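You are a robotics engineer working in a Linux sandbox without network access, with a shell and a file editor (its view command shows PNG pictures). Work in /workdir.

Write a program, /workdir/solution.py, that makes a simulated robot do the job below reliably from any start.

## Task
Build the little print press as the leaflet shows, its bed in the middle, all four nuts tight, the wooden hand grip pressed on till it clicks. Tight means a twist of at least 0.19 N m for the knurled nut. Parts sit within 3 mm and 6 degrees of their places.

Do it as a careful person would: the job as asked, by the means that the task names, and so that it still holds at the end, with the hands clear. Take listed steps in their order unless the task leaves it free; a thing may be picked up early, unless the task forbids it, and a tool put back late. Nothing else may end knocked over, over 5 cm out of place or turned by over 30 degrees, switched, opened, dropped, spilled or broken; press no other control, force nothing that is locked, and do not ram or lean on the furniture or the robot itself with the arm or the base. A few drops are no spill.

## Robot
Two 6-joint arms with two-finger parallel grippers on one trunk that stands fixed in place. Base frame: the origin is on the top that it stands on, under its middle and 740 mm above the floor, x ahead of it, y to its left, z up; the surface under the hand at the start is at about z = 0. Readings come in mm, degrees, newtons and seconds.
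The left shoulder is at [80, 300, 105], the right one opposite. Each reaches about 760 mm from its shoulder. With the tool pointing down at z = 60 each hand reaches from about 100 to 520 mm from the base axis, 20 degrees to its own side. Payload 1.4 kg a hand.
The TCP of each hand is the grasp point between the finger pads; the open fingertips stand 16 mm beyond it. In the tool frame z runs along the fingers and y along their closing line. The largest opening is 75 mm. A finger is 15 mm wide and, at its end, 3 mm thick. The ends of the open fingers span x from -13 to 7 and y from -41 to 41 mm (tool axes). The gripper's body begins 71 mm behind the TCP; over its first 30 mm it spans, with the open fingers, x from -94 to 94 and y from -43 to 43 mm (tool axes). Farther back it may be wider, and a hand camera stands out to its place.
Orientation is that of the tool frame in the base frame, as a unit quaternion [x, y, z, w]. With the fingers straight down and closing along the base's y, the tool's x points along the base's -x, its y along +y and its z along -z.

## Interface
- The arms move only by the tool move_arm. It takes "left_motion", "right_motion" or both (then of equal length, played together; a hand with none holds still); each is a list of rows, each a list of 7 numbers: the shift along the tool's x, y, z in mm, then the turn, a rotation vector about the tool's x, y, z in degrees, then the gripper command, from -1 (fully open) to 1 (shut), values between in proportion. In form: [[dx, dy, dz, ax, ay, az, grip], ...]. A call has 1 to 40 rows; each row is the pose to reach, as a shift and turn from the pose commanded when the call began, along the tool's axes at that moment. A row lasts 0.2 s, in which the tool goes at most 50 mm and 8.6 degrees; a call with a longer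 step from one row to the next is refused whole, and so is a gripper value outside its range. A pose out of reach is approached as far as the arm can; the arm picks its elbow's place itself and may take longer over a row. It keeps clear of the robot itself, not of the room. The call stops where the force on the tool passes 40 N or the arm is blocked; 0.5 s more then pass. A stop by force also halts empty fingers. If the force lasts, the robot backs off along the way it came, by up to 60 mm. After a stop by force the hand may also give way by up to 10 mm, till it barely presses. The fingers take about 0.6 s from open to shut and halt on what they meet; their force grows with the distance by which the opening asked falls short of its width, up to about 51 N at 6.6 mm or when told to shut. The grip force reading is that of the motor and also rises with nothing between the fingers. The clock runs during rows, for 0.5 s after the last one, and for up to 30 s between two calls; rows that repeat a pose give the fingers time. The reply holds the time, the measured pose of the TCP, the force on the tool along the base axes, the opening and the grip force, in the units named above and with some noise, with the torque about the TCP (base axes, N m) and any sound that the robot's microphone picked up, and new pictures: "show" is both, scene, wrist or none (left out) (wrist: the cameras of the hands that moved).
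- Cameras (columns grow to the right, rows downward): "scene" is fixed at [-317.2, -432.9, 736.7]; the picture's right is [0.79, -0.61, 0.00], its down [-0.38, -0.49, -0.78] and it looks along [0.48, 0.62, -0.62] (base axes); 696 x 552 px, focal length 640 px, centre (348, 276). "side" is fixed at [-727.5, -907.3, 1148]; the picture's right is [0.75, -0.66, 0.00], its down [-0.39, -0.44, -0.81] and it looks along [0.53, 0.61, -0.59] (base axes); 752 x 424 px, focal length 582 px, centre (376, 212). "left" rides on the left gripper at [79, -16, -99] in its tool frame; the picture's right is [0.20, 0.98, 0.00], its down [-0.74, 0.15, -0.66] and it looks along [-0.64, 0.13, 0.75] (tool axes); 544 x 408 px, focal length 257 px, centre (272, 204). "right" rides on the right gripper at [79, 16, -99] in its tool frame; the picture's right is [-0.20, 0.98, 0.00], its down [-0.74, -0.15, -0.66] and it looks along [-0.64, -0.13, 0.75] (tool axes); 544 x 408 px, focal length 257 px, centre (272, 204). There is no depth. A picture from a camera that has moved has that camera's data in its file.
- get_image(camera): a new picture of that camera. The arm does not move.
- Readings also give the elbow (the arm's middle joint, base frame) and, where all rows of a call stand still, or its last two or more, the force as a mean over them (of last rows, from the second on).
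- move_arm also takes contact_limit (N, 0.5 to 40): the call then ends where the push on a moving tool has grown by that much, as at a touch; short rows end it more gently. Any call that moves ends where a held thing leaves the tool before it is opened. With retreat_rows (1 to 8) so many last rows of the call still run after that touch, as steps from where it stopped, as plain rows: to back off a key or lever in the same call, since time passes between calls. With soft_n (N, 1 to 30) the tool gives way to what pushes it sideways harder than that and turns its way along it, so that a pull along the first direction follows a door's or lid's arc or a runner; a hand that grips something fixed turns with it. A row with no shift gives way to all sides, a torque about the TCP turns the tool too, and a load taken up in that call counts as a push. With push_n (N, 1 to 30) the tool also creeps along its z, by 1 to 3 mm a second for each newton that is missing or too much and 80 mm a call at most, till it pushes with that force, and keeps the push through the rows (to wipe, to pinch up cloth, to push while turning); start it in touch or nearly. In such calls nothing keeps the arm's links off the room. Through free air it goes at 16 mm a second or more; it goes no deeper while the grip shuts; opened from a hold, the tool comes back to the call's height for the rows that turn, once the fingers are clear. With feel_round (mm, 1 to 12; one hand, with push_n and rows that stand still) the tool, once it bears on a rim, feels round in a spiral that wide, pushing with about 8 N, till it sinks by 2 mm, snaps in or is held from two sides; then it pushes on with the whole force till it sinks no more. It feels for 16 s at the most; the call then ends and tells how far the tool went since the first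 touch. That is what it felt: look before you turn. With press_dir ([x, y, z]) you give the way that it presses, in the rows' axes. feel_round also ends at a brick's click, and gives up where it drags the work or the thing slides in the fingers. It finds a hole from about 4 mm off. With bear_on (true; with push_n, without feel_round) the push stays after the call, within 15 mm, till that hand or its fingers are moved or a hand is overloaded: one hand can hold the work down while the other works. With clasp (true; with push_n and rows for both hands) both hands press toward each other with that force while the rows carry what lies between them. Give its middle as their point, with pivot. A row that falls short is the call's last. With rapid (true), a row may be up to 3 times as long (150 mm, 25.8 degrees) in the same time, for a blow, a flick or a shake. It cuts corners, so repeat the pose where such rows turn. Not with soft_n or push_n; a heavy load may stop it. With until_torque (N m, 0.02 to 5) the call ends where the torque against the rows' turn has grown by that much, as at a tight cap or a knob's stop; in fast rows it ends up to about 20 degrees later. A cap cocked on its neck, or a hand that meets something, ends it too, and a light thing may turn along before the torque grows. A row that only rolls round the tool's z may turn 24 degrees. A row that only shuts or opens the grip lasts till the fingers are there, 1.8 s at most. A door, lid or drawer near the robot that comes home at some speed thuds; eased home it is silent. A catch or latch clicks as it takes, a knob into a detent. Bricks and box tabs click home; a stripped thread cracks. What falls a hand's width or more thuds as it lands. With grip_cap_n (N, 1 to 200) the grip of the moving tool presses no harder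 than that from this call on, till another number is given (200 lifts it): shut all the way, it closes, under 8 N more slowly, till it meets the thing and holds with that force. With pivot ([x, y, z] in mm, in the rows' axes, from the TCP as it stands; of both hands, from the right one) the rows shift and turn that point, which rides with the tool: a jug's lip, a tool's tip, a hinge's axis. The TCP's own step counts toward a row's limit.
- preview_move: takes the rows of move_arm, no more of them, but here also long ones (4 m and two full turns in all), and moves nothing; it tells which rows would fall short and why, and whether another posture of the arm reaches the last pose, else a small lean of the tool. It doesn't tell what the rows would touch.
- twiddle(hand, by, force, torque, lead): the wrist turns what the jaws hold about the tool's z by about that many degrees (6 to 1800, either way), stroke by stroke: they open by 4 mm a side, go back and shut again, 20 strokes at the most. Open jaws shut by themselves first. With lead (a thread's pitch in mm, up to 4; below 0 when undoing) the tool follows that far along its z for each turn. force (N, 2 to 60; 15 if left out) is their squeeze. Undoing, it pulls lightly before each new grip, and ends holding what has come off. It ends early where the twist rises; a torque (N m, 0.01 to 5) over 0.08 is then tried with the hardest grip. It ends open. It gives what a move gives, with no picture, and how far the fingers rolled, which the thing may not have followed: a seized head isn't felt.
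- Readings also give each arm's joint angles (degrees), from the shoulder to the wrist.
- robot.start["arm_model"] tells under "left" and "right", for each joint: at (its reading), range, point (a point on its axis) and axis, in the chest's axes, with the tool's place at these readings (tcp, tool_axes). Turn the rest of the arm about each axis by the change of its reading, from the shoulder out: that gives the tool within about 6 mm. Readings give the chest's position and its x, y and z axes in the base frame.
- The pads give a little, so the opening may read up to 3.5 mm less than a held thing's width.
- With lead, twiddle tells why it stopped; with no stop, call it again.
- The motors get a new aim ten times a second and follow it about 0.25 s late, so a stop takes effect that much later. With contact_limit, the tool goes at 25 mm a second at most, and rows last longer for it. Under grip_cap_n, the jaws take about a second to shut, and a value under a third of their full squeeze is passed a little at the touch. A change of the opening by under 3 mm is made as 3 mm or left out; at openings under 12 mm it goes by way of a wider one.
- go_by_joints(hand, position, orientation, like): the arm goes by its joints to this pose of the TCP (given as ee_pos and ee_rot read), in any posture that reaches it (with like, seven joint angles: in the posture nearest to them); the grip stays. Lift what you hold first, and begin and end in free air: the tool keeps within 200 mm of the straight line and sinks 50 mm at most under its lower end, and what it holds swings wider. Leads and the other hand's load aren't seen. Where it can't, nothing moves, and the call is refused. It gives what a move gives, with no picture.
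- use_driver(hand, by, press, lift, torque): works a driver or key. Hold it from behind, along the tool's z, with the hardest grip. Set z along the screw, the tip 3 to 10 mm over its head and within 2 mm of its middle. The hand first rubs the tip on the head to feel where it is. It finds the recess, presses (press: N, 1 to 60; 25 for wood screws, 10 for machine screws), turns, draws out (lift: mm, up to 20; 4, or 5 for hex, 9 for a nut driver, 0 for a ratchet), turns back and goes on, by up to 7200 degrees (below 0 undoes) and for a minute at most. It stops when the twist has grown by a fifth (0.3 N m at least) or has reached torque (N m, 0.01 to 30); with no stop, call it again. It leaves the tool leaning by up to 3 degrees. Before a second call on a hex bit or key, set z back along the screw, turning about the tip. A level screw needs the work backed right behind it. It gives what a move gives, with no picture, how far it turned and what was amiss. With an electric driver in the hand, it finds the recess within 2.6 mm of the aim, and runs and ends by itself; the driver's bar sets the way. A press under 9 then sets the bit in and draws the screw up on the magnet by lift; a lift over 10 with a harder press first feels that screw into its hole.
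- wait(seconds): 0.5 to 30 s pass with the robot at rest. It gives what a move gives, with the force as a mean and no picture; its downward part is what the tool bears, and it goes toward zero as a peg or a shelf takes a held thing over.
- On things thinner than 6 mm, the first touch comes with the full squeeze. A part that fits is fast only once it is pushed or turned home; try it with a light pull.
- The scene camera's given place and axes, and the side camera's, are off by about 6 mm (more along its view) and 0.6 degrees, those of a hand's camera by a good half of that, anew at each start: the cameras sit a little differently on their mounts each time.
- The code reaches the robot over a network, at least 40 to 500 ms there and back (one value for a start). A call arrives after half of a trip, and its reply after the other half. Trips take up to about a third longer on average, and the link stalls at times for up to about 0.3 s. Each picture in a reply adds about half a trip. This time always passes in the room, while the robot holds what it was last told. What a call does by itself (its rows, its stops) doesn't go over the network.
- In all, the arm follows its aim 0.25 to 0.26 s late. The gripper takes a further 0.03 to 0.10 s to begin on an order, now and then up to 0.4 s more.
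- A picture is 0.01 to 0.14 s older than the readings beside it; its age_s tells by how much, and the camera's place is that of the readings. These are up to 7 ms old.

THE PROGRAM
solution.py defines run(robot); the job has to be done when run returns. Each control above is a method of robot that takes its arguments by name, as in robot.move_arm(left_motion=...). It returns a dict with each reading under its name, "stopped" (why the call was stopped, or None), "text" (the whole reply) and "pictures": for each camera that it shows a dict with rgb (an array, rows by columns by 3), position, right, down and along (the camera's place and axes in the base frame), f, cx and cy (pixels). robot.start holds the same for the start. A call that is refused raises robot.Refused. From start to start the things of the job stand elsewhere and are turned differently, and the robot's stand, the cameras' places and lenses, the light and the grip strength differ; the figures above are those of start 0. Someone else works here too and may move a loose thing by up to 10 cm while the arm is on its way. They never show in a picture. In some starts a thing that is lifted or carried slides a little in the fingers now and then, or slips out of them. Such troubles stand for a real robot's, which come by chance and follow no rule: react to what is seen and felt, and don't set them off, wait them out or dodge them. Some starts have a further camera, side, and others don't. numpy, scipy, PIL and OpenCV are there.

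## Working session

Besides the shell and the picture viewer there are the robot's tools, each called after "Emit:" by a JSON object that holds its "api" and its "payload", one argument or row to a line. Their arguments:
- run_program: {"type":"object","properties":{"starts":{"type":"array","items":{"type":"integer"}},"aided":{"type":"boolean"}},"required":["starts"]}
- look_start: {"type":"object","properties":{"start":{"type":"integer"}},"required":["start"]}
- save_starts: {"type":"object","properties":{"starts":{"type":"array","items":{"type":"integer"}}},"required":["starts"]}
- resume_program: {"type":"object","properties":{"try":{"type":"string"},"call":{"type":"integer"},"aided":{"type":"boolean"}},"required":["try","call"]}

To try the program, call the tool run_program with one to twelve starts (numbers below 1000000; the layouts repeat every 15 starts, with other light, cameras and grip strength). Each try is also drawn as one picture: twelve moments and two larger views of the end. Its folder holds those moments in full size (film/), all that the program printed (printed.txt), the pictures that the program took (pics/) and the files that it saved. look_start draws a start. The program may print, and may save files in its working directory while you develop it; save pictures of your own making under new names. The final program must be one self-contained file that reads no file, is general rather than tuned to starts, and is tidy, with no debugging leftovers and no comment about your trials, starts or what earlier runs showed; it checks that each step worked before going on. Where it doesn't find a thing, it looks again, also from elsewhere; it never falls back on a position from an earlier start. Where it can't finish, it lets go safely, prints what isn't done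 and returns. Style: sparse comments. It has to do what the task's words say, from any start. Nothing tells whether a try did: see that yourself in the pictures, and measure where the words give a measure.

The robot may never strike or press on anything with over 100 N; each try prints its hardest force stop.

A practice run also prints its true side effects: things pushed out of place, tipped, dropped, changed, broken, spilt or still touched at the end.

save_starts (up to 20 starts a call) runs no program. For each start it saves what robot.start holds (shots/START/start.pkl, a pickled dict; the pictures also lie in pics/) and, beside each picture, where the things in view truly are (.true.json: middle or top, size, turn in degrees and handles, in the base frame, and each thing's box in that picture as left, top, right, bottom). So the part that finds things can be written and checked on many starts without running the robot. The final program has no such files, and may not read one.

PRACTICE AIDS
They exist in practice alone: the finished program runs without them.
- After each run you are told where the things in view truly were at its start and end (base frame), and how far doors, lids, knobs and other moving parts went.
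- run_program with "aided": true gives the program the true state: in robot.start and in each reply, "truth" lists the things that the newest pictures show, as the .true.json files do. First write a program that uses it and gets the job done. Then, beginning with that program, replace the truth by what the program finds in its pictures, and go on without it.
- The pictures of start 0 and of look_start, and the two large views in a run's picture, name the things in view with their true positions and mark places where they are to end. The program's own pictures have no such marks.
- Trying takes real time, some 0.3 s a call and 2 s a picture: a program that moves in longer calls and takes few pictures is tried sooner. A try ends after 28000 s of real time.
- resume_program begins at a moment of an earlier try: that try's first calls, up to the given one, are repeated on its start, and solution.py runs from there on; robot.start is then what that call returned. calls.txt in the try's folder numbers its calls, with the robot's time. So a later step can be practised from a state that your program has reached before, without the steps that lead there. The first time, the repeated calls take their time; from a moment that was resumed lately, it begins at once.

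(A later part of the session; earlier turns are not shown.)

```bash
cd /workdir; ls; wc -l src/*.py dev/*.py; cat src/a_geom.py src/b_parts.py
```

```text
__pycache__
dev
final.py
pics
runs
shots
sol.py
solution.py
src
start0
v
   206 src/a_geom.py
   128 src/b_parts.py
   202 src/c_vision.py
   172 src/d_body.py
   142 src/e_arm.py
   242 src/f_scene.py
   165 src/g_plan.py
   219 src/h_job.py
    30 dev/col.py
    35 dev/dbg.py
    48 dev/fake.py
   113 dev/fit0.py
    41 dev/kin.py
    14 dev/m2.py
    14 dev/m3.py
    21 dev/m4.py
    26 dev/m5.py
    31 dev/m6.py
    34 dev/m7.py
    27 dev/m8.py
    35 dev/mbase.py
    46 dev/meas.py
    12 dev/plot.py
    67 dev/rob.py
     9 dev/sheet.py
    24 dev/show.py
     7 dev/t1.py
    11 dev/t2.py
    16 dev/t3.py
     9 dev/t4.py
    14 dev/t5.py
    20 dev/t6.py
    13 dev/top.py
     7 dev/truth.py
  2200 total
"""Assemble the little print press with two soft arms, guided by the hand cameras."""
import collections
import itertools

import cv2
import numpy as np
from scipy import ndimage
from scipy.spatial.transform import Rotation


# ---------------------------------------------------------------- geometry (mm, 4x4 poses)

EYE = np.eye(3)
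UP = EYE[2]
RNG = np.random.default_rng(0)


def pose(rot=EYE, pos=(0, 0, 0)):
    m = np.eye(4)
    m[:3, :3], m[:3, 3] = rot, pos
    return m


def shift(x=0.0, y=0.0, z=0.0):
    return pose(pos=(x, y, z))


def turn(axis, degrees):
    c, s = np.cos(np.radians(degrees)), np.sin(np.radians(degrees))
    i, j = (axis + 1) % 3, (axis + 2) % 3
    m = np.eye(4)
    m[i, i], m[i, j], m[j, i], m[j, j] = c, -s, s, c
    return m


def flat(x, y, z, yaw):
    return shift(x, y, z) @ turn(2, yaw)


def inv(m):
    return pose(m[:3, :3].T, -m[:3, :3].T @ m[:3, 3])


def carry(m, points):
    return np.asarray(points) @ m[:3, :3].T + m[:3, 3]


def exp6(x):
    return pose(cv2.Rodrigues(np.array(x[3:], float))[0], x[:3])


def log6(m):
    return np.r_[m[:3, 3], Rotation.from_matrix(m[:3, :3]).as_rotvec()]


def adjoint(m):
    """Takes a small motion from the axes of m into the axes that m is given in."""
    a = np.zeros((6, 6))
    a[:3, :3] = a[3:, 3:] = m[:3, :3]
    a[:3, 3:] = np.cross(EYE, m[:3, 3]) @ m[:3, :3]
    return a


def spread(mm, degrees):
    return np.diag(np.r_[np.broadcast_to(mm, 3), np.radians(np.broadcast_to(degrees, 3))] ** 2)


def apart(a, b):
    x = log6(inv(a) @ b)
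    return np.linalg.norm(x[:3]), np.degrees(np.linalg.norm(x[3:]))


def between(a, b, mm, degrees):
    """Poses on the straight way from a to b, without a."""
    x = log6(inv(a) @ b)
    n = int(max(1, np.ceil(np.linalg.norm(x[:3]) / mm), np.ceil(np.degrees(np.linalg.norm(x[3:])) / degrees)))
    return [a @ exp6(x * i / n) for i in range(1, n + 1)]


def heading(m):
    return np.degrees(np.arctan2(m[1, 0], m[0, 0]))


def wrap(degrees, period=360):
    return (degrees + period / 2) % period - period / 2


DOWN = turn(1, 180)


def pointing(yaw, pitch=0.0, lean=0.0):
    """The tool's attitude: camera behind, looking along yaw, fingers pitched forward and leant aside."""
    return turn(2, yaw) @ turn(0, lean) @ turn(1, -pitch) @ DOWN


class Shape:
    """Boxes and rods along the axes, with the edges that a camera can find on them."""

    def __init__(self, colour=None):
        self.colour = colour
        self.centres, self.halves, self.axes = np.zeros((0, 3)), np.zeros((0, 3)), np.zeros((0, 3))
        self.painted = np.zeros(0, bool)
        self.points, self.tangents = np.zeros((0, 3)), np.zeros((0, 3))
        self.limbs = []

    def solid(self, centre, half, axis=None, painted=True):
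        self.centres, self.halves = np.vstack([self.centres, centre]), np.vstack([self.halves, half])
        self.axes = np.vstack([self.axes, np.zeros(3) if axis is None else EYE[axis]])
        self.painted = np.r_[self.painted, painted]
        return self

    def line(self, p, q, step=3.0):
        p, d = np.array(p, float), np.subtract(q, p)
        n = max(1, int(np.linalg.norm(d) / step))
        self.points = np.vstack([self.points, p + np.outer(np.arange(n) + 0.5, d / n)])
        self.tangents = np.vstack([self.tangents, np.tile(d / np.linalg.norm(d), (n, 1))])
        return self

    def loop(self, corners, step=3.0):
        for p, q in zip(corners, np.roll(corners, -1, 0)):
            self.line(p, q, step)
        return self

    def ring(self, centre, axis, radius, n=14):
        a = (np.arange(n)[:, None] + 0.5) * 2 * np.pi / n
        u, v = EYE[(axis + 1) % 3], EYE[(axis + 2) % 3]
        self.points = np.vstack([self.points, centre + radius * (np.cos(a) * u + np.sin(a) * v)])
        self.tangents = np.vstack([self.tangents, np.cos(a) * v - np.sin(a) * u])
        return self

    def prism(self, outline, half_width, step=3.0):
        """Edges of an outline in x and z, drawn out along y."""
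        for y in (-half_width, half_width):
            self.loop([(x, y, z) for x, z in outline], step)
        for x, z in outline:
            self.line((x, -half_width, z), (x, half_width, z), step * 0.7)
        return self

    def slab(self, half_x, half_y, bottom, top, step=3.0):
        self.solid((0, 0, (bottom + top) / 2), (half_x, half_y, (top - bottom) / 2))
        return self.prism([(-half_x, bottom), (half_x, bottom), (half_x, top), (-half_x, top)], half_y, step)

    def rod(self, centre, axis, radius, low, high, step=3.0, painted=True):
        middle = np.array(centre, float) + EYE[axis] * (low + high) / 2
        self.solid(middle, np.where(EYE[axis] > 0, (high - low) / 2, radius), axis, painted)
        n = max(1, int((high - low) / step))
        self.limbs.append((middle, axis, radius, ((np.arange(n) + 0.5) / n - 0.5) * (high - low)))
        return self

    def edges(self, eye):
        points, tangents = [self.points], [self.tangents]
        for middle, axis, radius, along in self.limbs:
            out = (eye - middle) * (1 - EYE[axis])
            k = min(1.0, radius / np.linalg.norm(out))
            out /= np.linalg.norm(out)
            for side in (1, -1):
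                rim = middle + radius * (k * out + side * np.sqrt(1 - k * k) * np.cross(EYE[axis], out))
                points.append(rim + np.outer(along, EYE[axis]))
                tangents.append(np.tile(EYE[axis], (len(along), 1)))
        return np.vstack(points), np.vstack(tangents)

    def entry(self, eye, points, grow=0.0):
        """For each solid and ray from eye to a point (reached at 1): where the ray goes in."""
        d = points - eye
        d = np.where(np.abs(d) < 1e-9, 1e-9, d)[None]
        o, half = (eye - self.centres)[:, None], self.halves[:, None] + grow
        a, b = (-half - o) / d, (half - o) / d
        near, far = np.minimum(a, b).max(2), np.maximum(a, b).min(2)
        rods = self.axes.any(1)
        if rods.any():
            across = 1 - self.axes[rods][:, None]
            dd, od = (d * d * across).sum(2), (o[rods] * d * across).sum(2)
            root = od * od - dd * ((o[rods] ** 2 * across).sum(2) - (half[rods] * across).max(2) ** 2)
            width = np.sqrt(np.maximum(root, 0))
            near[rods] = np.where(root > 0, np.maximum(near[rods], (-od - width) / dd), np.inf)
            far[rods] = np.minimum(far[rods], (width - od) / dd)
        return np.where((near < far) & (far > 0), near, np.inf)

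    def distance(self, points):
        d = np.abs(points[None] - self.centres[:, None])
        q = d - self.halves[:, None]
        rods = self.axes.any(1)
        if rods.any():
            axes, half = self.axes[rods][:, None], self.halves[rods][:, None]
            radial = np.sqrt((d[rods] ** 2 * (1 - axes)).sum(2)) - (half * (1 - axes)).max(2)
            q[rods] = np.stack([radial, (q[rods] * axes).sum(2), np.full_like(radial, -1e3)], 2)
        return (np.sqrt((np.maximum(q, 0) ** 2).sum(2)) + np.minimum(q.max(2), 0)).min(0)

    def bounds(self):
        return (self.centres - self.halves).min(0), (self.centres + self.halves).max(0)

    def corners(self):
        return np.array(list(itertools.product(*np.transpose(self.bounds()))))

    def core(self):
        """Points spread through the painted solids."""
        points = RNG.uniform(*self.bounds(), (6000, 3))
        paint = Shape()
        for i in np.flatnonzero(self.painted):
            paint.solid(self.centres[i], self.halves[i], self.axes[i].argmax() if self.axes[i].any() else None)
        return points[paint.distance(points) < 0][:400]

    def hull(self):
        """Points on the outside, for clearance checks."""
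        points = np.vstack([self.edges(eye)[0] for eye in ((500, 900, 0), (-500, 0, 900))])[::2]
        return np.c_[points, np.zeros(len(points))]


# ---------------------------------------------------------------- the kit

PLATE, POST_TOP = 12.0, 107.0
POST_X, POST_Y, FORK_X, FORK_Y = 52.0, 28.0, 31.2, 64.9
SIGNS = list(itertools.product((1, -1), repeat=2))


def base_shape():
    shape = Shape("black").slab(69.3, 89.5, -0.5, PLATE, 4)
    floor, top = PLATE + 21.8, PLATE + 34.6
    fork = ((-8.2, PLATE), (8.2, PLATE), (8.2, top), (3.6, top), (3.6, floor), (-3.6, floor), (-3.6, top), (-8.2, top))
    for sx, sy in SIGNS:
        x, y = sx * POST_X, sy * POST_Y
        shape.rod((x, y, 0), 2, 3.95, PLATE + 1, POST_TOP - 3, 4, False).ring((x, y, POST_TOP), 2, 3.0, 14)
        shape.solid((x, y, POST_TOP - 1.5), (3.3, 3.3, 1.5), 2, False)
        x, y = sx * FORK_X, sy * FORK_Y
        shape.solid((x, y, (PLATE + floor) / 2), (2.4, 8.2, (floor - PLATE) / 2), painted=False)
        for side in (1, -1):
            shape.solid((x, y + side * 5.9, (PLATE + top) / 2), (2.4, 2.3, (top - PLATE) / 2), painted=False)
            shape.loop([(x + side * 2.4, y + dy, z) for dy, z in fork], 5)
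    return shape


def block_shape(colour, height, notch):
    shape = Shape(colour).solid((0, 0, (height - notch) / 2), (40, 8, (height - notch) / 2))
    cut = [(4.6, height), (4.6, height - notch), (-4.6, height - notch), (-4.6, height)] if notch else []
    shape.prism([(-39.85, 0), (39.85, 0), (39.85, height)] + cut + [(-39.85, height)], 7.88, 2.5)
    for side in (1, -1):
        if notch:
            shape.solid((side * 22.3, 0, height - notch / 2), (17.7, 8, notch / 2))
        shape.ring((side * POST_Y, 0, height), 2, 4.7, 20)
    return shape


def roller_shape(colour, radius, half, pin, back, front):
    shape = Shape(colour).rod((0, 0, 0), 0, radius, -half, half, 2.5)
    for side, end in ((-1, back), (1, front)):
        shape.ring((side * half, 0, 0), 0, radius, int(2.5 * radius)).ring((side * end, 0, 0), 0, pin, 10)
        shape.rod((0, 0, 0), 0, pin, *sorted((side * half, side * end)), 2.5, False)
    return shape


def bed_shape():
    return Shape("clay").slab(85.8, 27.75, 0, 8).loop([(30.8, 18.6, 8), (-30.8, 18.6, 8), (-30.8, -18.6, 8), (30.8, -18.6, 8)])


def nut_shape():
    shape = Shape("black").rod((0, 0, 0), 2, 12.8, 6, 16, 2).solid((0, 0, 3), (8, 8, 3), 2)
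    return shape.ring((0, 0, 16), 2, 12.8, 40).ring((0, 0, 6), 2, 12.8, 40).ring((0, 0, 16), 2, 4.5, 20)


def wheel_shape():
    shape = Shape("walnut").rod((0, 0, 0), 0, 26, -9.5, 9.5, 2).ring((-9.5, 0, 0), 0, 4.4, 16)
    shape.rod((0, 0, 0), 0, 9.8, 9.5, 13.7, 2, False).ring((13.7, 0, 0), 0, 9.8, 20)
    return shape.ring((-9.5, 0, 0), 0, 26, 50).ring((9.5, 0, 0), 0, 26, 50)


def rack_shape():
    """The board and cradles round the brass roller."""
    shape = Shape().solid((0, 25, 2.5), (66, 115, 2.5))
    for side, (y, x) in itertools.product((1, -1), ((-60, 49), (0, 49), (55, 33), (105, 33))):
        shape.solid((side * x, y, 13), (4, 8, 13))
    return shape


class Kind:
    """A sort of part. Its x runs along it, and the fingers always close along its y.

    levels: heights of its origin where it may lie. along, lows: where the fingertips may take it.
    turns: the turns that leave it as it was. seats: its places on the base. entry: how far from
    its seat it first meets its guides.
    """

    def __init__(self, name, shape, count=1, levels=(0,), width=0, along=(0,), lows=(), turns=((0, 0), (180, 0)),
                 seats=(), entry=0.0, stand=None):
        self.name, self.shape, self.count, self.levels, self.width = name, shape, count, levels, width
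        self.seats, self.entry, self.stand = seats, entry, stand
        self.turns = [(turn(2, yaw) @ turn(0, roll), abs(roll) / 20) for yaw, roll in turns]
        self.rolls = any(roll for yaw, roll in turns)
        self.size = np.ptp(shape.bounds(), axis=0).max()
        self.core, self.hull = shape.core(), shape.hull()
        self.grips = []
        for yaw in (0,) if any(yaw for yaw, roll in turns) else (0, 180):
            for s, low, pitch in itertools.product(along, lows, PITCHES):
                attitude = pointing(yaw, pitch)
                tips = carry(attitude, [(7.5, 0, 16), (-5, 0, 16), (-17, 0, 2)])[:, 2].min()
                grip = shift(s - 10 * attitude[0, 2], 0, low - tips) @ attitude
                cost = abs(s - along[0]) / 18 + abs(low - lows[0]) / 6 + (abs(pitch - 10) / 22) ** 1.5
                self.grips.append((cost, grip))
        self.grips.sort(key=lambda option: option[0])


PITCHES = (-45, -30, -20, -10, 0, 8, 15, 22, 30, 40, 50)
ROLLS = (0, 15, -15, 30, -30)
ROLLING = tuple(itertools.product((0, 180), ROLLS))
BLOCK_ALONG = (0, 8, -8, 16, -16)


def block_seats(level):
    return [flat(side * POST_X, 0, PLATE + level, 90) for side in (1, -1)]


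BASE = Kind("press base", base_shape())
LEAFLET = Shape().solid((45, 0, 150), (55, 222, 160))
SHORT = Kind("short bearing block", block_shape("teal", 21.9, 8.7), 2, (0,), 16, BLOCK_ALONG, (10, 13),
             seats=block_seats(0), entry=POST_TOP - PLATE)
GUIDE = Kind("white guide roller", roller_shape("white", 5.6, 27.6, 2.7, 38, 38), 2, (11, 21, 6), 12, (0, 10, -10), (-3.5,),
             ROLLING, [flat(0, side * FORK_Y, PLATE + 24.8, 0) for side in (1, -1)], 16)
STEEL = Kind("steel roller", roller_shape("grey", 12.9, 42.4, 3.9, 61, 61), 1, (22, 13), 26, (0, 7, -7, 14), (-8, -6),
             ROLLING, [flat(0, 0, PLATE + 17.6, 0)], 17)
BED = Kind("bed", bed_shape(), 1, (13, 0), 56, (0, 15, -15, 30, -30, 42, -42, 48, -48), (-2.5, 2),
           seats=[flat(0, 0, PLATE + 30.7, 90)], entry=4, stand=Shape().solid((0, 0, 6), (60, 22, 6)))
LINO = Kind("lino block", Shape("grey").slab(29.9, 17.9, 0, 8, 2), 1, (0,), 36, (0, 10, -10), (4,),
            seats=[flat(0, 0, PLATE + 36.0, 90)], entry=3)
TALL = Kind("tall bearing block", block_shape("red", 38.4, 8.4), 2, (0,), 16, BLOCK_ALONG, (22, 27),
            seats=block_seats(22), entry=POST_TOP - PLATE - 22)
BRASS = Kind("brass roller", roller_shape("brass", 12.9, 42.3, 3.9, 60.6, 80), 1, (22, 13), 26, (0, 7, -7, 14, -14), (-8, -6),
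             tuple((0, roll) for roll in ROLLS), [flat(0, 0, PLATE + 56.1, yaw) for yaw in (0, 180)], 17.5, rack_shape())
YOKE = Kind("yoke", block_shape("yellow", 19.8, 0), 2, (0,), 16, BLOCK_ALONG, (11,),
            seats=block_seats(60.5), entry=POST_TOP - PLATE - 60.5)
NUT = Kind("nut", nut_shape(), 4, (0,), 25, (0,), (7,), tuple((yaw, 0) for yaw in range(0, 360, 20)),
           [shift(sx * POST_X, sy * POST_Y, PLATE + 80.5) for sx, sy in SIGNS], POST_TOP - PLATE - 80.5)
WHEEL = Kind("hand grip", wheel_shape(), 1, (35, 26), 52, (0,), (-8,), ((0, 0), (0, 30), (0, -30)),
             [flat(side * 72.5, 0, PLATE + 56.1, 90 - 90 * side) for side in (1, -1)], 17,
             Shape().solid((0, 0, 9), (17, 30, 9)))
PARTS = (SHORT, GUIDE, STEEL, BED, LINO, TALL, BRASS, YOKE, NUT, WHEEL)
```

```bash
cd /workdir; cat src/c_vision.py src/d_body.py
```

```text
# ---------------------------------------------------------------- pictures

def ramp(x, low, high):
    return np.clip((x - low) / (high - low), 0, 1)


# How much a pixel looks like each paint, from log(R/G), log(B/G) and log(G) less those of the table.
PAINTS = {
    "teal": lambda a, b, g: ramp(-a, 0.4, 0.7),
    "red": lambda a, b, g: ramp(a, 0.32, 0.55),
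    "yellow": lambda a, b, g: ramp(-b, 0.25, 0.55) * ramp(-a, -0.35, -0.25),
    "brass": lambda a, b, g: ramp(-b, 0.12, 0.35) * ramp(-a, -0.45, -0.3),
    "black": lambda a, b, g: ramp(b - a, 0.2, 0.45) * ramp(-g, 0.0, 0.35) * ramp(a, -0.6, -0.45),
    "grey": lambda a, b, g: ramp(b - a, 0.2, 0.45) * ramp(g, -0.85, -0.5) * ramp(a, -0.6, -0.45),
    "white": lambda a, b, g: ramp(b - a, 0.2, 0.42) * ramp(g, -0.3, 0.1) * ramp(a, -0.6, -0.45),
    "clay": lambda a, b, g: ramp(a + 0.4 * b, 0.05, 0.12) * ramp(-a, -0.45, -0.33) * ramp(g, -1.3, -0.9),
    "walnut": lambda a, b, g: ramp(-g + 2 * (a + 0.6 * b), 0.55, 1.0) * ramp(-a, -0.5, -0.35) * ramp(a, -0.13, -0.03),
    "paper": lambda a, b, g: ramp(b - a, 0.3, 0.48) * ramp(g, -0.7, -0.4),
}
GAMMA = 2.2


def blur(image, sigma):
    return cv2.GaussianBlur(image, (0, 0), sigma)


def lookup(image, uv, how=cv2.INTER_LINEAR):
    return cv2.remap(image, np.asarray(uv, np.float32), None, how, borderMode=cv2.BORDER_CONSTANT)


class View:
    """One picture, with the maps that searching and fitting need."""

    def __init__(self, picture):
        self.rgb = np.asarray(picture["rgb"], np.float32)
        self.f, self.centre = picture["f"], np.array([picture["cx"], picture["cy"]]) - 0.5
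        axes = np.c_[picture["right"], picture["down"], picture["along"]]
        self.camera = pose(Rotation.from_matrix(axes).as_matrix(), picture["position"])
        self.free = np.zeros(self.rgb.shape[:2], np.uint8)
        self.free[3:-3, 3:-3] = 1
        log = np.log(blur(self.rgb, 0.7) + 6)
        tint = np.dstack([log[..., 0] - log[..., 1], log[..., 2] - log[..., 1], log[..., 1]])
        wood = tint[::4, ::4].reshape(-1, 3)
        wood = wood[(np.abs(wood - (0.3, -0.52, 4.9)) < (0.13, 0.18, 0.75)).all(1)]
        self.tint = tint - np.float32(np.median(wood, 0) if len(wood) > 150 else (0.29, -0.48, 4.85))
        self.smooth = blur(self.rgb, 0.6)
        gx, gy = (cv2.Sobel(self.smooth, -1, *order, scale=1 / 8) for order in ((1, 0), (0, 1)))
        xx, yy, xy = (gx * gx).sum(2), (gy * gy).sum(2), (gx * gy).sum(2)
        self.grain = np.dstack([xx - yy, 2 * xy]) / (xx + yy + 60)[..., None]
        self.linear = blur(255 * (self.rgb / 255) ** GAMMA, 0.5)
        self.paints = {}

    def paint(self, colour):
        if colour not in self.paints:
            self.paints[colour] = PAINTS[colour](*self.tint.transpose(2, 0, 1)).astype(np.float32)
        return self.paints[colour]

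    def project(self, points):
        return points[..., :2] / np.maximum(points[..., 2:], 1) * self.f + self.centre

    def rays(self, uv):
        uv = np.asarray(uv, float)
        return np.concatenate([(uv - self.centre) / self.f, np.ones_like(uv[..., :1])], -1)

    def on_level(self, uv, z):
        d = self.rays(uv) @ self.camera[:3, :3].T
        return self.camera[:3, 3] + d * (z - self.camera[2, 3]) / np.minimum(d[..., 2:], -1e-3)

    def shows(self, points):
        return lookup(self.free, self.project(points)[None], cv2.INTER_NEAREST)[0] > 0

    def cover(self, points, margin):
        """Rule out the pixels within the hull of these points (camera axes)."""
        points = points[points[:, 2] > 5]
        if len(points) > 2:
            hull = cv2.convexHull(np.int32(np.clip(self.project(points), -3000, 3000).round()))
            cv2.fillConvexPoly(self.free, hull, 0)
            cv2.polylines(self.free, [hull], True, 0, 2 * margin)


class Outline:
    """The edges of a shape that should show, given its pose in the camera's axes."""

    def __init__(self, view, shape, seen, others):
        eye = inv(seen)[:3, 3]
        points, tangents = shape.edges(eye)
        self.whole = shape.entry(eye, points, -0.3).min(0, initial=np.inf) >= 1
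        keep = self.whole & view.shows(carry(seen, points))
        for other, at in others:
            if keep.any():
                own = inv(at) @ seen
                hidden = other.entry(carry(own, eye), carry(own, points[keep]), 0.8).min(0) < 1
                keep[np.flatnonzero(keep)[hidden]] = False
        self.share = keep.sum() / max(1, self.whole.sum())
        points, tangents = points[keep], tangents[keep]
        uv = view.project(carry(seen, points))
        along = view.project(carry(seen, points + 0.1 * tangents)) - uv
        length = np.linalg.norm(along, axis=1)
        keep = length > 0.025 * view.f / np.linalg.norm(eye)
        self.points, self.uv = points[keep], uv[keep]
        self.normals = (along[keep] / length[keep, None])[:, ::-1] * (1, -1)
        self.inward = np.zeros(len(self.uv))
        if shape.colour and len(self.uv):
            for side in (1, -1):
                ends = carry(inv(seen), view.rays(self.uv + 1.2 * side * self.normals))
                self.inward += side * np.isfinite(shape.entry(eye, ends)[shape.painted].min(0))

    def slopes(self, view, seen):
        """How a small motion of the shape moves each edge across itself, in pixels."""
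        p = carry(seen, self.points)
        push = np.c_[self.normals, -(self.normals * p[:, :2]).sum(1) / p[:, 2]] * view.f / p[:, 2:] @ seen[:3, :3]
        return np.c_[push, np.cross(self.points, push)]

    def match(self, view, reach):
        """Offset and strength of the nearest clear edge across each sample."""
        t = np.arange(-reach - 1.5, reach + 1.51, 0.5)
        across = self.uv[:, None] + t[:, None] * self.normals[:, None]
        along = self.normals[:, None, ::-1] * (1, -1)
        slope = []
        for image in (view.smooth, view.linear):
            profile = sum(lookup(image, across + k * along, cv2.INTER_CUBIC) for k in (-1, 0, 1)) / 3
            slope.append(np.linalg.norm(profile[:, 2:] - profile[:, :-2], axis=2))
        t, rows = t[2:-2], np.arange(len(self.uv))
        before, here, after = slope[1][:, :-2], slope[1][:, 1:-1], slope[1][:, 2:]
        strength = slope[0][:, 1:-1] * ((here >= before) & (here > after))
        best = (np.sqrt(strength) * np.exp(-(t / reach) ** 2)).argmax(1)
        a, b, c = before[rows, best], here[rows, best], after[rows, best]
        offset = t[best] + 0.25 * (a - c) / np.minimum(a - 2 * b + c, -1e-6)
        return offset, np.sqrt(ramp(strength[rows, best], 3.5, 24))


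class Fit:
    """Where a shape stands in a picture: a wide search over the doubt, then a fit to the edges."""

    def __init__(self, view, shape, guess, doubt, others=(), search=True):
        self.view, self.shape, self.others = view, shape, others
        self.guess, self.seen, self.prior = guess, guess, np.linalg.inv(doubt)
        self.info, self.quality, self.colour, self.share = np.zeros((6, 6)), 0.0, 0.0, 0.0
        self.outline = Outline(view, shape, guess, others)
        if len(self.outline.uv) >= 12:
            if search:
                self.search(doubt)
            self.refine()

    def search(self, doubt):
        view, line = self.view, self.outline
        slopes = line.slopes(view, self.guess)
        gain = slopes.T @ slopes / len(slopes)
        width = np.sqrt(np.trace(gain @ doubt))
        if width < 0.8:
            return
        pick = RNG.permutation(len(slopes))[:170]
        points, (nx, ny), inward = line.points[pick], line.normals[pick].T, line.inward[pick]
        weights = np.float32(np.c_[nx * nx - ny * ny, 2 * nx * ny, inward * nx, inward * ny]).ravel() / len(pick)
        paint = view.paint(self.shape.colour) if self.shape.colour else np.zeros_like(view.free, np.float32)
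        maps = np.dstack([view.grain] + [cv2.Sobel(paint, -1, *o, scale=0.4) for o in ((1, 0), (0, 1))])
        maps *= view.free[..., None]
        tries = RNG.multivariate_normal(np.zeros(6), doubt * 1.5, 1600)
        tries[0] = 0
        sigma = np.clip(width / 3, 1.2, 6)
        while True:
            rot = self.guess[:3, :3] @ Rotation.from_rotvec(tries[:, 3:]).as_matrix()
            uv = view.project(points @ rot.transpose(0, 2, 1) + carry(self.guess, tries[:, :3])[:, None])
            score = lookup(blur(maps, sigma), uv).reshape(len(tries), -1) @ weights * np.hypot(1, 0.7 * sigma)
            score -= 0.005 * ((tries @ self.prior) * tries).sum(1)
            best = tries[np.argsort(-score)[:24]]
            if sigma < 0.9:
                break
            near = np.linalg.inv(self.prior * 2 + gain * 3 / sigma ** 2)
            tries = np.vstack([best, np.repeat(best, 28, 0) + RNG.multivariate_normal(np.zeros(6), near, 24 * 28)])
            sigma *= 0.7
        self.seen = self.guess @ exp6(best[0])

    def refine(self):
        view = self.view
        for reach in (2.5, 2.0, 1.5, 1.5):
            line = self.outline = Outline(view, self.shape, self.seen, self.others)
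            if len(line.uv) < 12:
                self.info, self.quality = np.zeros((6, 6)), 0.0
                return
            offset, strength = line.match(view, reach)
            slopes, away, x = line.slopes(view, self.seen), log6(inv(self.guess) @ self.seen), np.zeros(6)
            for _ in range(4):
                weight = strength ** 2 / (1 + ((offset - slopes @ x) / (0.4 * reach)) ** 2) ** 2 / 0.3 ** 2
                self.info = slopes.T @ (weight[:, None] * slopes)
                x = np.linalg.solve(self.info + self.prior, slopes.T @ (weight * offset) - self.prior @ away)
            self.seen = self.seen @ exp6(x)
            self.quality = np.mean(np.minimum(1, 2 * strength) * (np.abs(offset - slopes @ x) < 0.8))
        self.share = line.share
        if self.shape.colour:
            self.weigh_colour()

    def weigh_colour(self):
        """How much more of the paint lies inside the outline than just outside it."""
        view, line = self.view, self.outline
        rim = line.inward != 0
        if rim.any():
            inward = (line.inward[:, None] * line.normals)[rim]
            inside, deeper, outside = lookup(view.paint(self.shape.colour), [line.uv[rim] + k * inward for k in (2, 5, -2.5)])
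            self.colour = np.mean(np.maximum(inside, deeper) - outside)


# ---------------------------------------------------------------- the arms' build

LINKS = ((20, 0, 0), (0, 0, 264), (245, 0, 60), (74, 0, 0), (0, 0, 0), (166.3, 0, -44))
JOINT_AXES = (2, 1, 1, 1, 2, 0)
LOW, HIGH = np.array([-173, -88, -88, -88, -88, -118]), np.array([148, 118, 85, 88, 88, 118])
OPEN = 75.0
# A finger's cross-sections: z, front x, back x, thickness.
FINGER = np.array([(16, 7.5, -5, 3), (2, 7.5, -17.3, 5), (-7, 7.5, -23.3, 6.5), (-31, 8, -41, 15.2),
                   (-53, 9, -67, 25), (-63, 10, -90, 25)])
# Balls round the arm: the joint that carries each, its centre and its radius.
LINK_BALLS = ((1, (0, 0, 190), 38), (2, (0, 0, 0), 50), (2, (55, 0, 55), 48), (2, (120, 0, 60), 38), (2, (185, 0, 60), 38),
              (3, (0, 0, 0), 46), (3, (40, 0, 40), 36), (3, (74, 0, 55), 38), (3, (74, 0, 0), 38))


def frames(foot, q):
    """The frame of each joint, and last that of the tool."""
    m, out = shift(*foot), []
    for axis, angle, link in zip(JOINT_AXES, q, LINKS):
        m = m @ turn(axis, angle)
        out.append(m)
        m = m @ shift(*link)
    return out + [m @ turn(1, 90)]


def joints(foot, tool):
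    """The joint angles for tool poses; a pose out of reach gets a stretched elbow."""
    wrist = tool[..., :3, :] @ (-44, 0, -166.3, 1) - foot
    swing = np.arctan2(wrist[..., 1], wrist[..., 0])
    c, s = np.cos(swing)[..., None], np.sin(swing)[..., None]
    ahead, aside = c * tool[..., 0, :] + s * tool[..., 1, :], c * tool[..., 1, :] - s * tool[..., 0, :]
    pitch = np.arctan2(-tool[..., 2, 2], ahead[..., 2])
    out = np.hypot(wrist[..., 0], wrist[..., 1]) - 20 - 74 * np.cos(pitch)
    up, fore = wrist[..., 2] + 74 * np.sin(pitch), np.hypot(245, 60)
    bend = np.arccos(np.clip((out ** 2 + up ** 2 - 264 ** 2 - fore ** 2) / (2 * 264 * fore), -1, 1))
    shoulder = np.arctan2(out, up) - np.arctan2(fore * np.sin(bend), 264 + fore * np.cos(bend))
    elbow = bend - np.arctan2(245, 60)
    return np.degrees(np.stack([swing, shoulder, elbow, pitch - shoulder - elbow, np.arcsin(np.clip(aside[..., 2], -1, 1)),
                                np.arctan2(aside[..., 0], aside[..., 1])], -1))


def leeway(foot, q):
    """Degrees left to the nearest joint limit, or to a nearly stretched elbow."""
    q = q * (np.sign(foot[1]), 1, 1, 1, 1, 1)
    return np.minimum(np.minimum(q - LOW, HIGH - q).min(-1), (q[..., 2] + 56) / 2)


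def jacobian(chain):
    """The tool's motion in its own axes for a degree of each joint."""
    back = inv(chain[-1])
    return np.radians(np.transpose([adjoint(back @ m)[:, 3 + axis] for m, axis in zip(chain, JOINT_AXES)]))


def gravity_load(chain):
    """Rough torque of the arm's weight on the shoulder, elbow and first two wrist joints (N m)."""
    at = [m[:3, 3] for m in chain]
    masses = (((at[1] + at[2]) / 2, 10), ((at[2] + at[3]) / 2, 10), (at[4], 7), (carry(chain[6], (-35, 0, -90)), 8))
    return np.array([np.cross(sum((p - at[j]) * weight for p, weight in masses[j - 1:]), -UP) @ chain[j][:3, JOINT_AXES[j]]
                     for j in range(1, 5)]) / 1000


def finger_points():
    points = []
    for z in np.linspace(16, -63, 18):
        front, back, thick = (np.interp(-z, -FINGER[:, 0], FINGER[:, i]) for i in (1, 2, 3))
        points += [(x, y, z, 0) for x in np.linspace(back, front, int((front - back) / 5) + 2) for y in (0, thick)]
        points += [(x, y, z, 0) for y in np.linspace(0, thick, int(thick / 5) + 2)[1:-1] for x in (back, front)]
    return np.array(points)


FINGER_POINTS = finger_points()
PALM = np.array([(x, y, z, 6) for x in np.linspace(-87, 4, 12) for y in np.linspace(-44, 44, 12) for z in (-69, -82)
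                 if z == -69 or abs(y) == 44 or x in (-87, 4)])


def housing_balls(sign):
    """The gripper's motor, the camera and its stick."""
    return np.array([(-44, 0, -105, 36), (-44, 0, -140, 36), (5, -8 * sign, -125, 16), (30, -11 * sign, -120, 14),
                     (55, -14 * sign, -115, 14), (85, -17 * sign, -107, 25)], float)


def hand_balls(sign, gap):
    finger = FINGER_POINTS + (0, gap / 2, 0, 0)
    return np.vstack([finger, finger * (1, -1, 1, 1), PALM, housing_balls(sign)])


def link_balls(chain):
    return np.array([(*carry(chain[j], centre), radius) for j, centre, radius in LINK_BALLS])


def placed(m, balls):
    return np.c_[carry(m, balls[:, :3]), balls[:, 3]]


def finger_outline():
    """The open fingers' outline as the hand camera sees it."""
    shape = Shape()
    for side in (1, -1):
        inner = [(x, side * OPEN / 2, z) for x, z in ((7, 16), (-4.8, 16), (-17.3, 2), (-23.3, -7), (-37.3, -27))]
        outer = [(7, side * (OPEN / 2 + y), z) for y, z in ((0, 16), (2.55, 16), (6.35, -7), (15.1, -31))]
        for corners in (inner, outer):
            for p, q in zip(corners, corners[1:]):
                shape.line(p, q, 1.4)
    return shape


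def trunk_shape(feet):
    shape = Shape().solid((0, 0, 30), (58, 58, 30), 2).solid((-10, 0, 400), (42, 42, 400), 2)
    for x, y, z in feet:
        shape.solid((x, y, 32), (42, 42, 32), 2).solid((x + 8, y, z), (52, 52, 45), 2).solid((x, y, 2), (40, 102, 2))
    return shape


class Room:
    """What one arm has to keep clear of."""

    FAR = 36.0

    def __init__(self, arm, obstacles, left_edge):
        self.arm, self.left_edge = arm, left_edge
        self.obstacles = [(shape, inv(at)) for shape, at in obstacles]
        boxes = np.array([carry(at, shape.corners()) for shape, at in obstacles])
        self.lows, self.highs = boxes.min(1), boxes.max(1)

    def gap_to(self, balls):
        points, radii = balls[:, :3], balls[:, 3]
        low, high = points - (radii + self.FAR)[:, None], points + (radii + self.FAR)[:, None]
        least = self.FAR
        for i in np.flatnonzero(((self.lows < high.max(0)) & (self.highs > low.min(0))).all(1)):
            near = ((high > self.lows[i]) & (low < self.highs[i])).all(1)
            if near.any():
                shape, back = self.obstacles[i]
                least = min(least, (shape.distance(carry(back, points[near])) - radii[near]).min())
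        return least

    def clearance(self, q, hand):
        chain = frames(self.arm.foot, q)
        hand, links = placed(chain[-1], hand), link_balls(chain)
        both = np.vstack([hand, links])
        own = carry(inv(chain[1]), hand[:, :3])
        own[:, 2] -= np.clip(own[:, 2], 0, 264)
        return min((both[:, 2] - both[:, 3]).min(), self.left_edge - (both[:, 1] + both[:, 3]).max(),
                   (np.linalg.norm(own, axis=1) - hand[:, 3]).min() - 40, self.gap_to(hand), self.gap_to(links))

    def route(self, start, goal, hand):
        """Joint angles to pass on a clear way from start to goal, or None."""
        ends = [(frames(self.arm.foot, q)[-1][:3, 3], self.clearance(q, hand) - 1.5) for q in (start, goal)]

        def clear(a, b):
            length, t = np.radians(np.abs(b - a)) @ (480, 450, 400, 260, 190, 110) + 1, 0.0
            while t < 1:
                q = a + t * (b - a)
                tcp = frames(self.arm.foot, q)[-1][:3, 3]
                spare = self.clearance(q, hand) - min(16, *(c + 0.2 * np.linalg.norm(tcp - p) for p, c in ends))
                if spare < 0:
                    return False
                t += (spare + 9) / length
            return True

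        def tucked(q, share):
            return q + share * (np.r_[q[0], -8, -8, 75, 0, q[5]] - q)

        shares = sorted(itertools.product((0, 0.2, 0.45, 0.7, 1), repeat=2), key=sum)
        ways = [[tucked(start, a), tucked(goal, b)] for a, b in shares]
        ways += [[tucked(q, RNG.random()) + RNG.normal(0, (12, 14, 14, 10, 12, 25)) for q in (start, goal)] for _ in range(120)]
        for way in ways:
            stops = [start] + way + [goal]
            if leeway(self.arm.foot, np.array(way)).min() >= min(4, *leeway(self.arm.foot, np.array([start, goal]))) \
                    and all(clear(a, b) for a, b in zip(stops, stops[1:]) if np.any(a != b)):
                return stops
        return None
```

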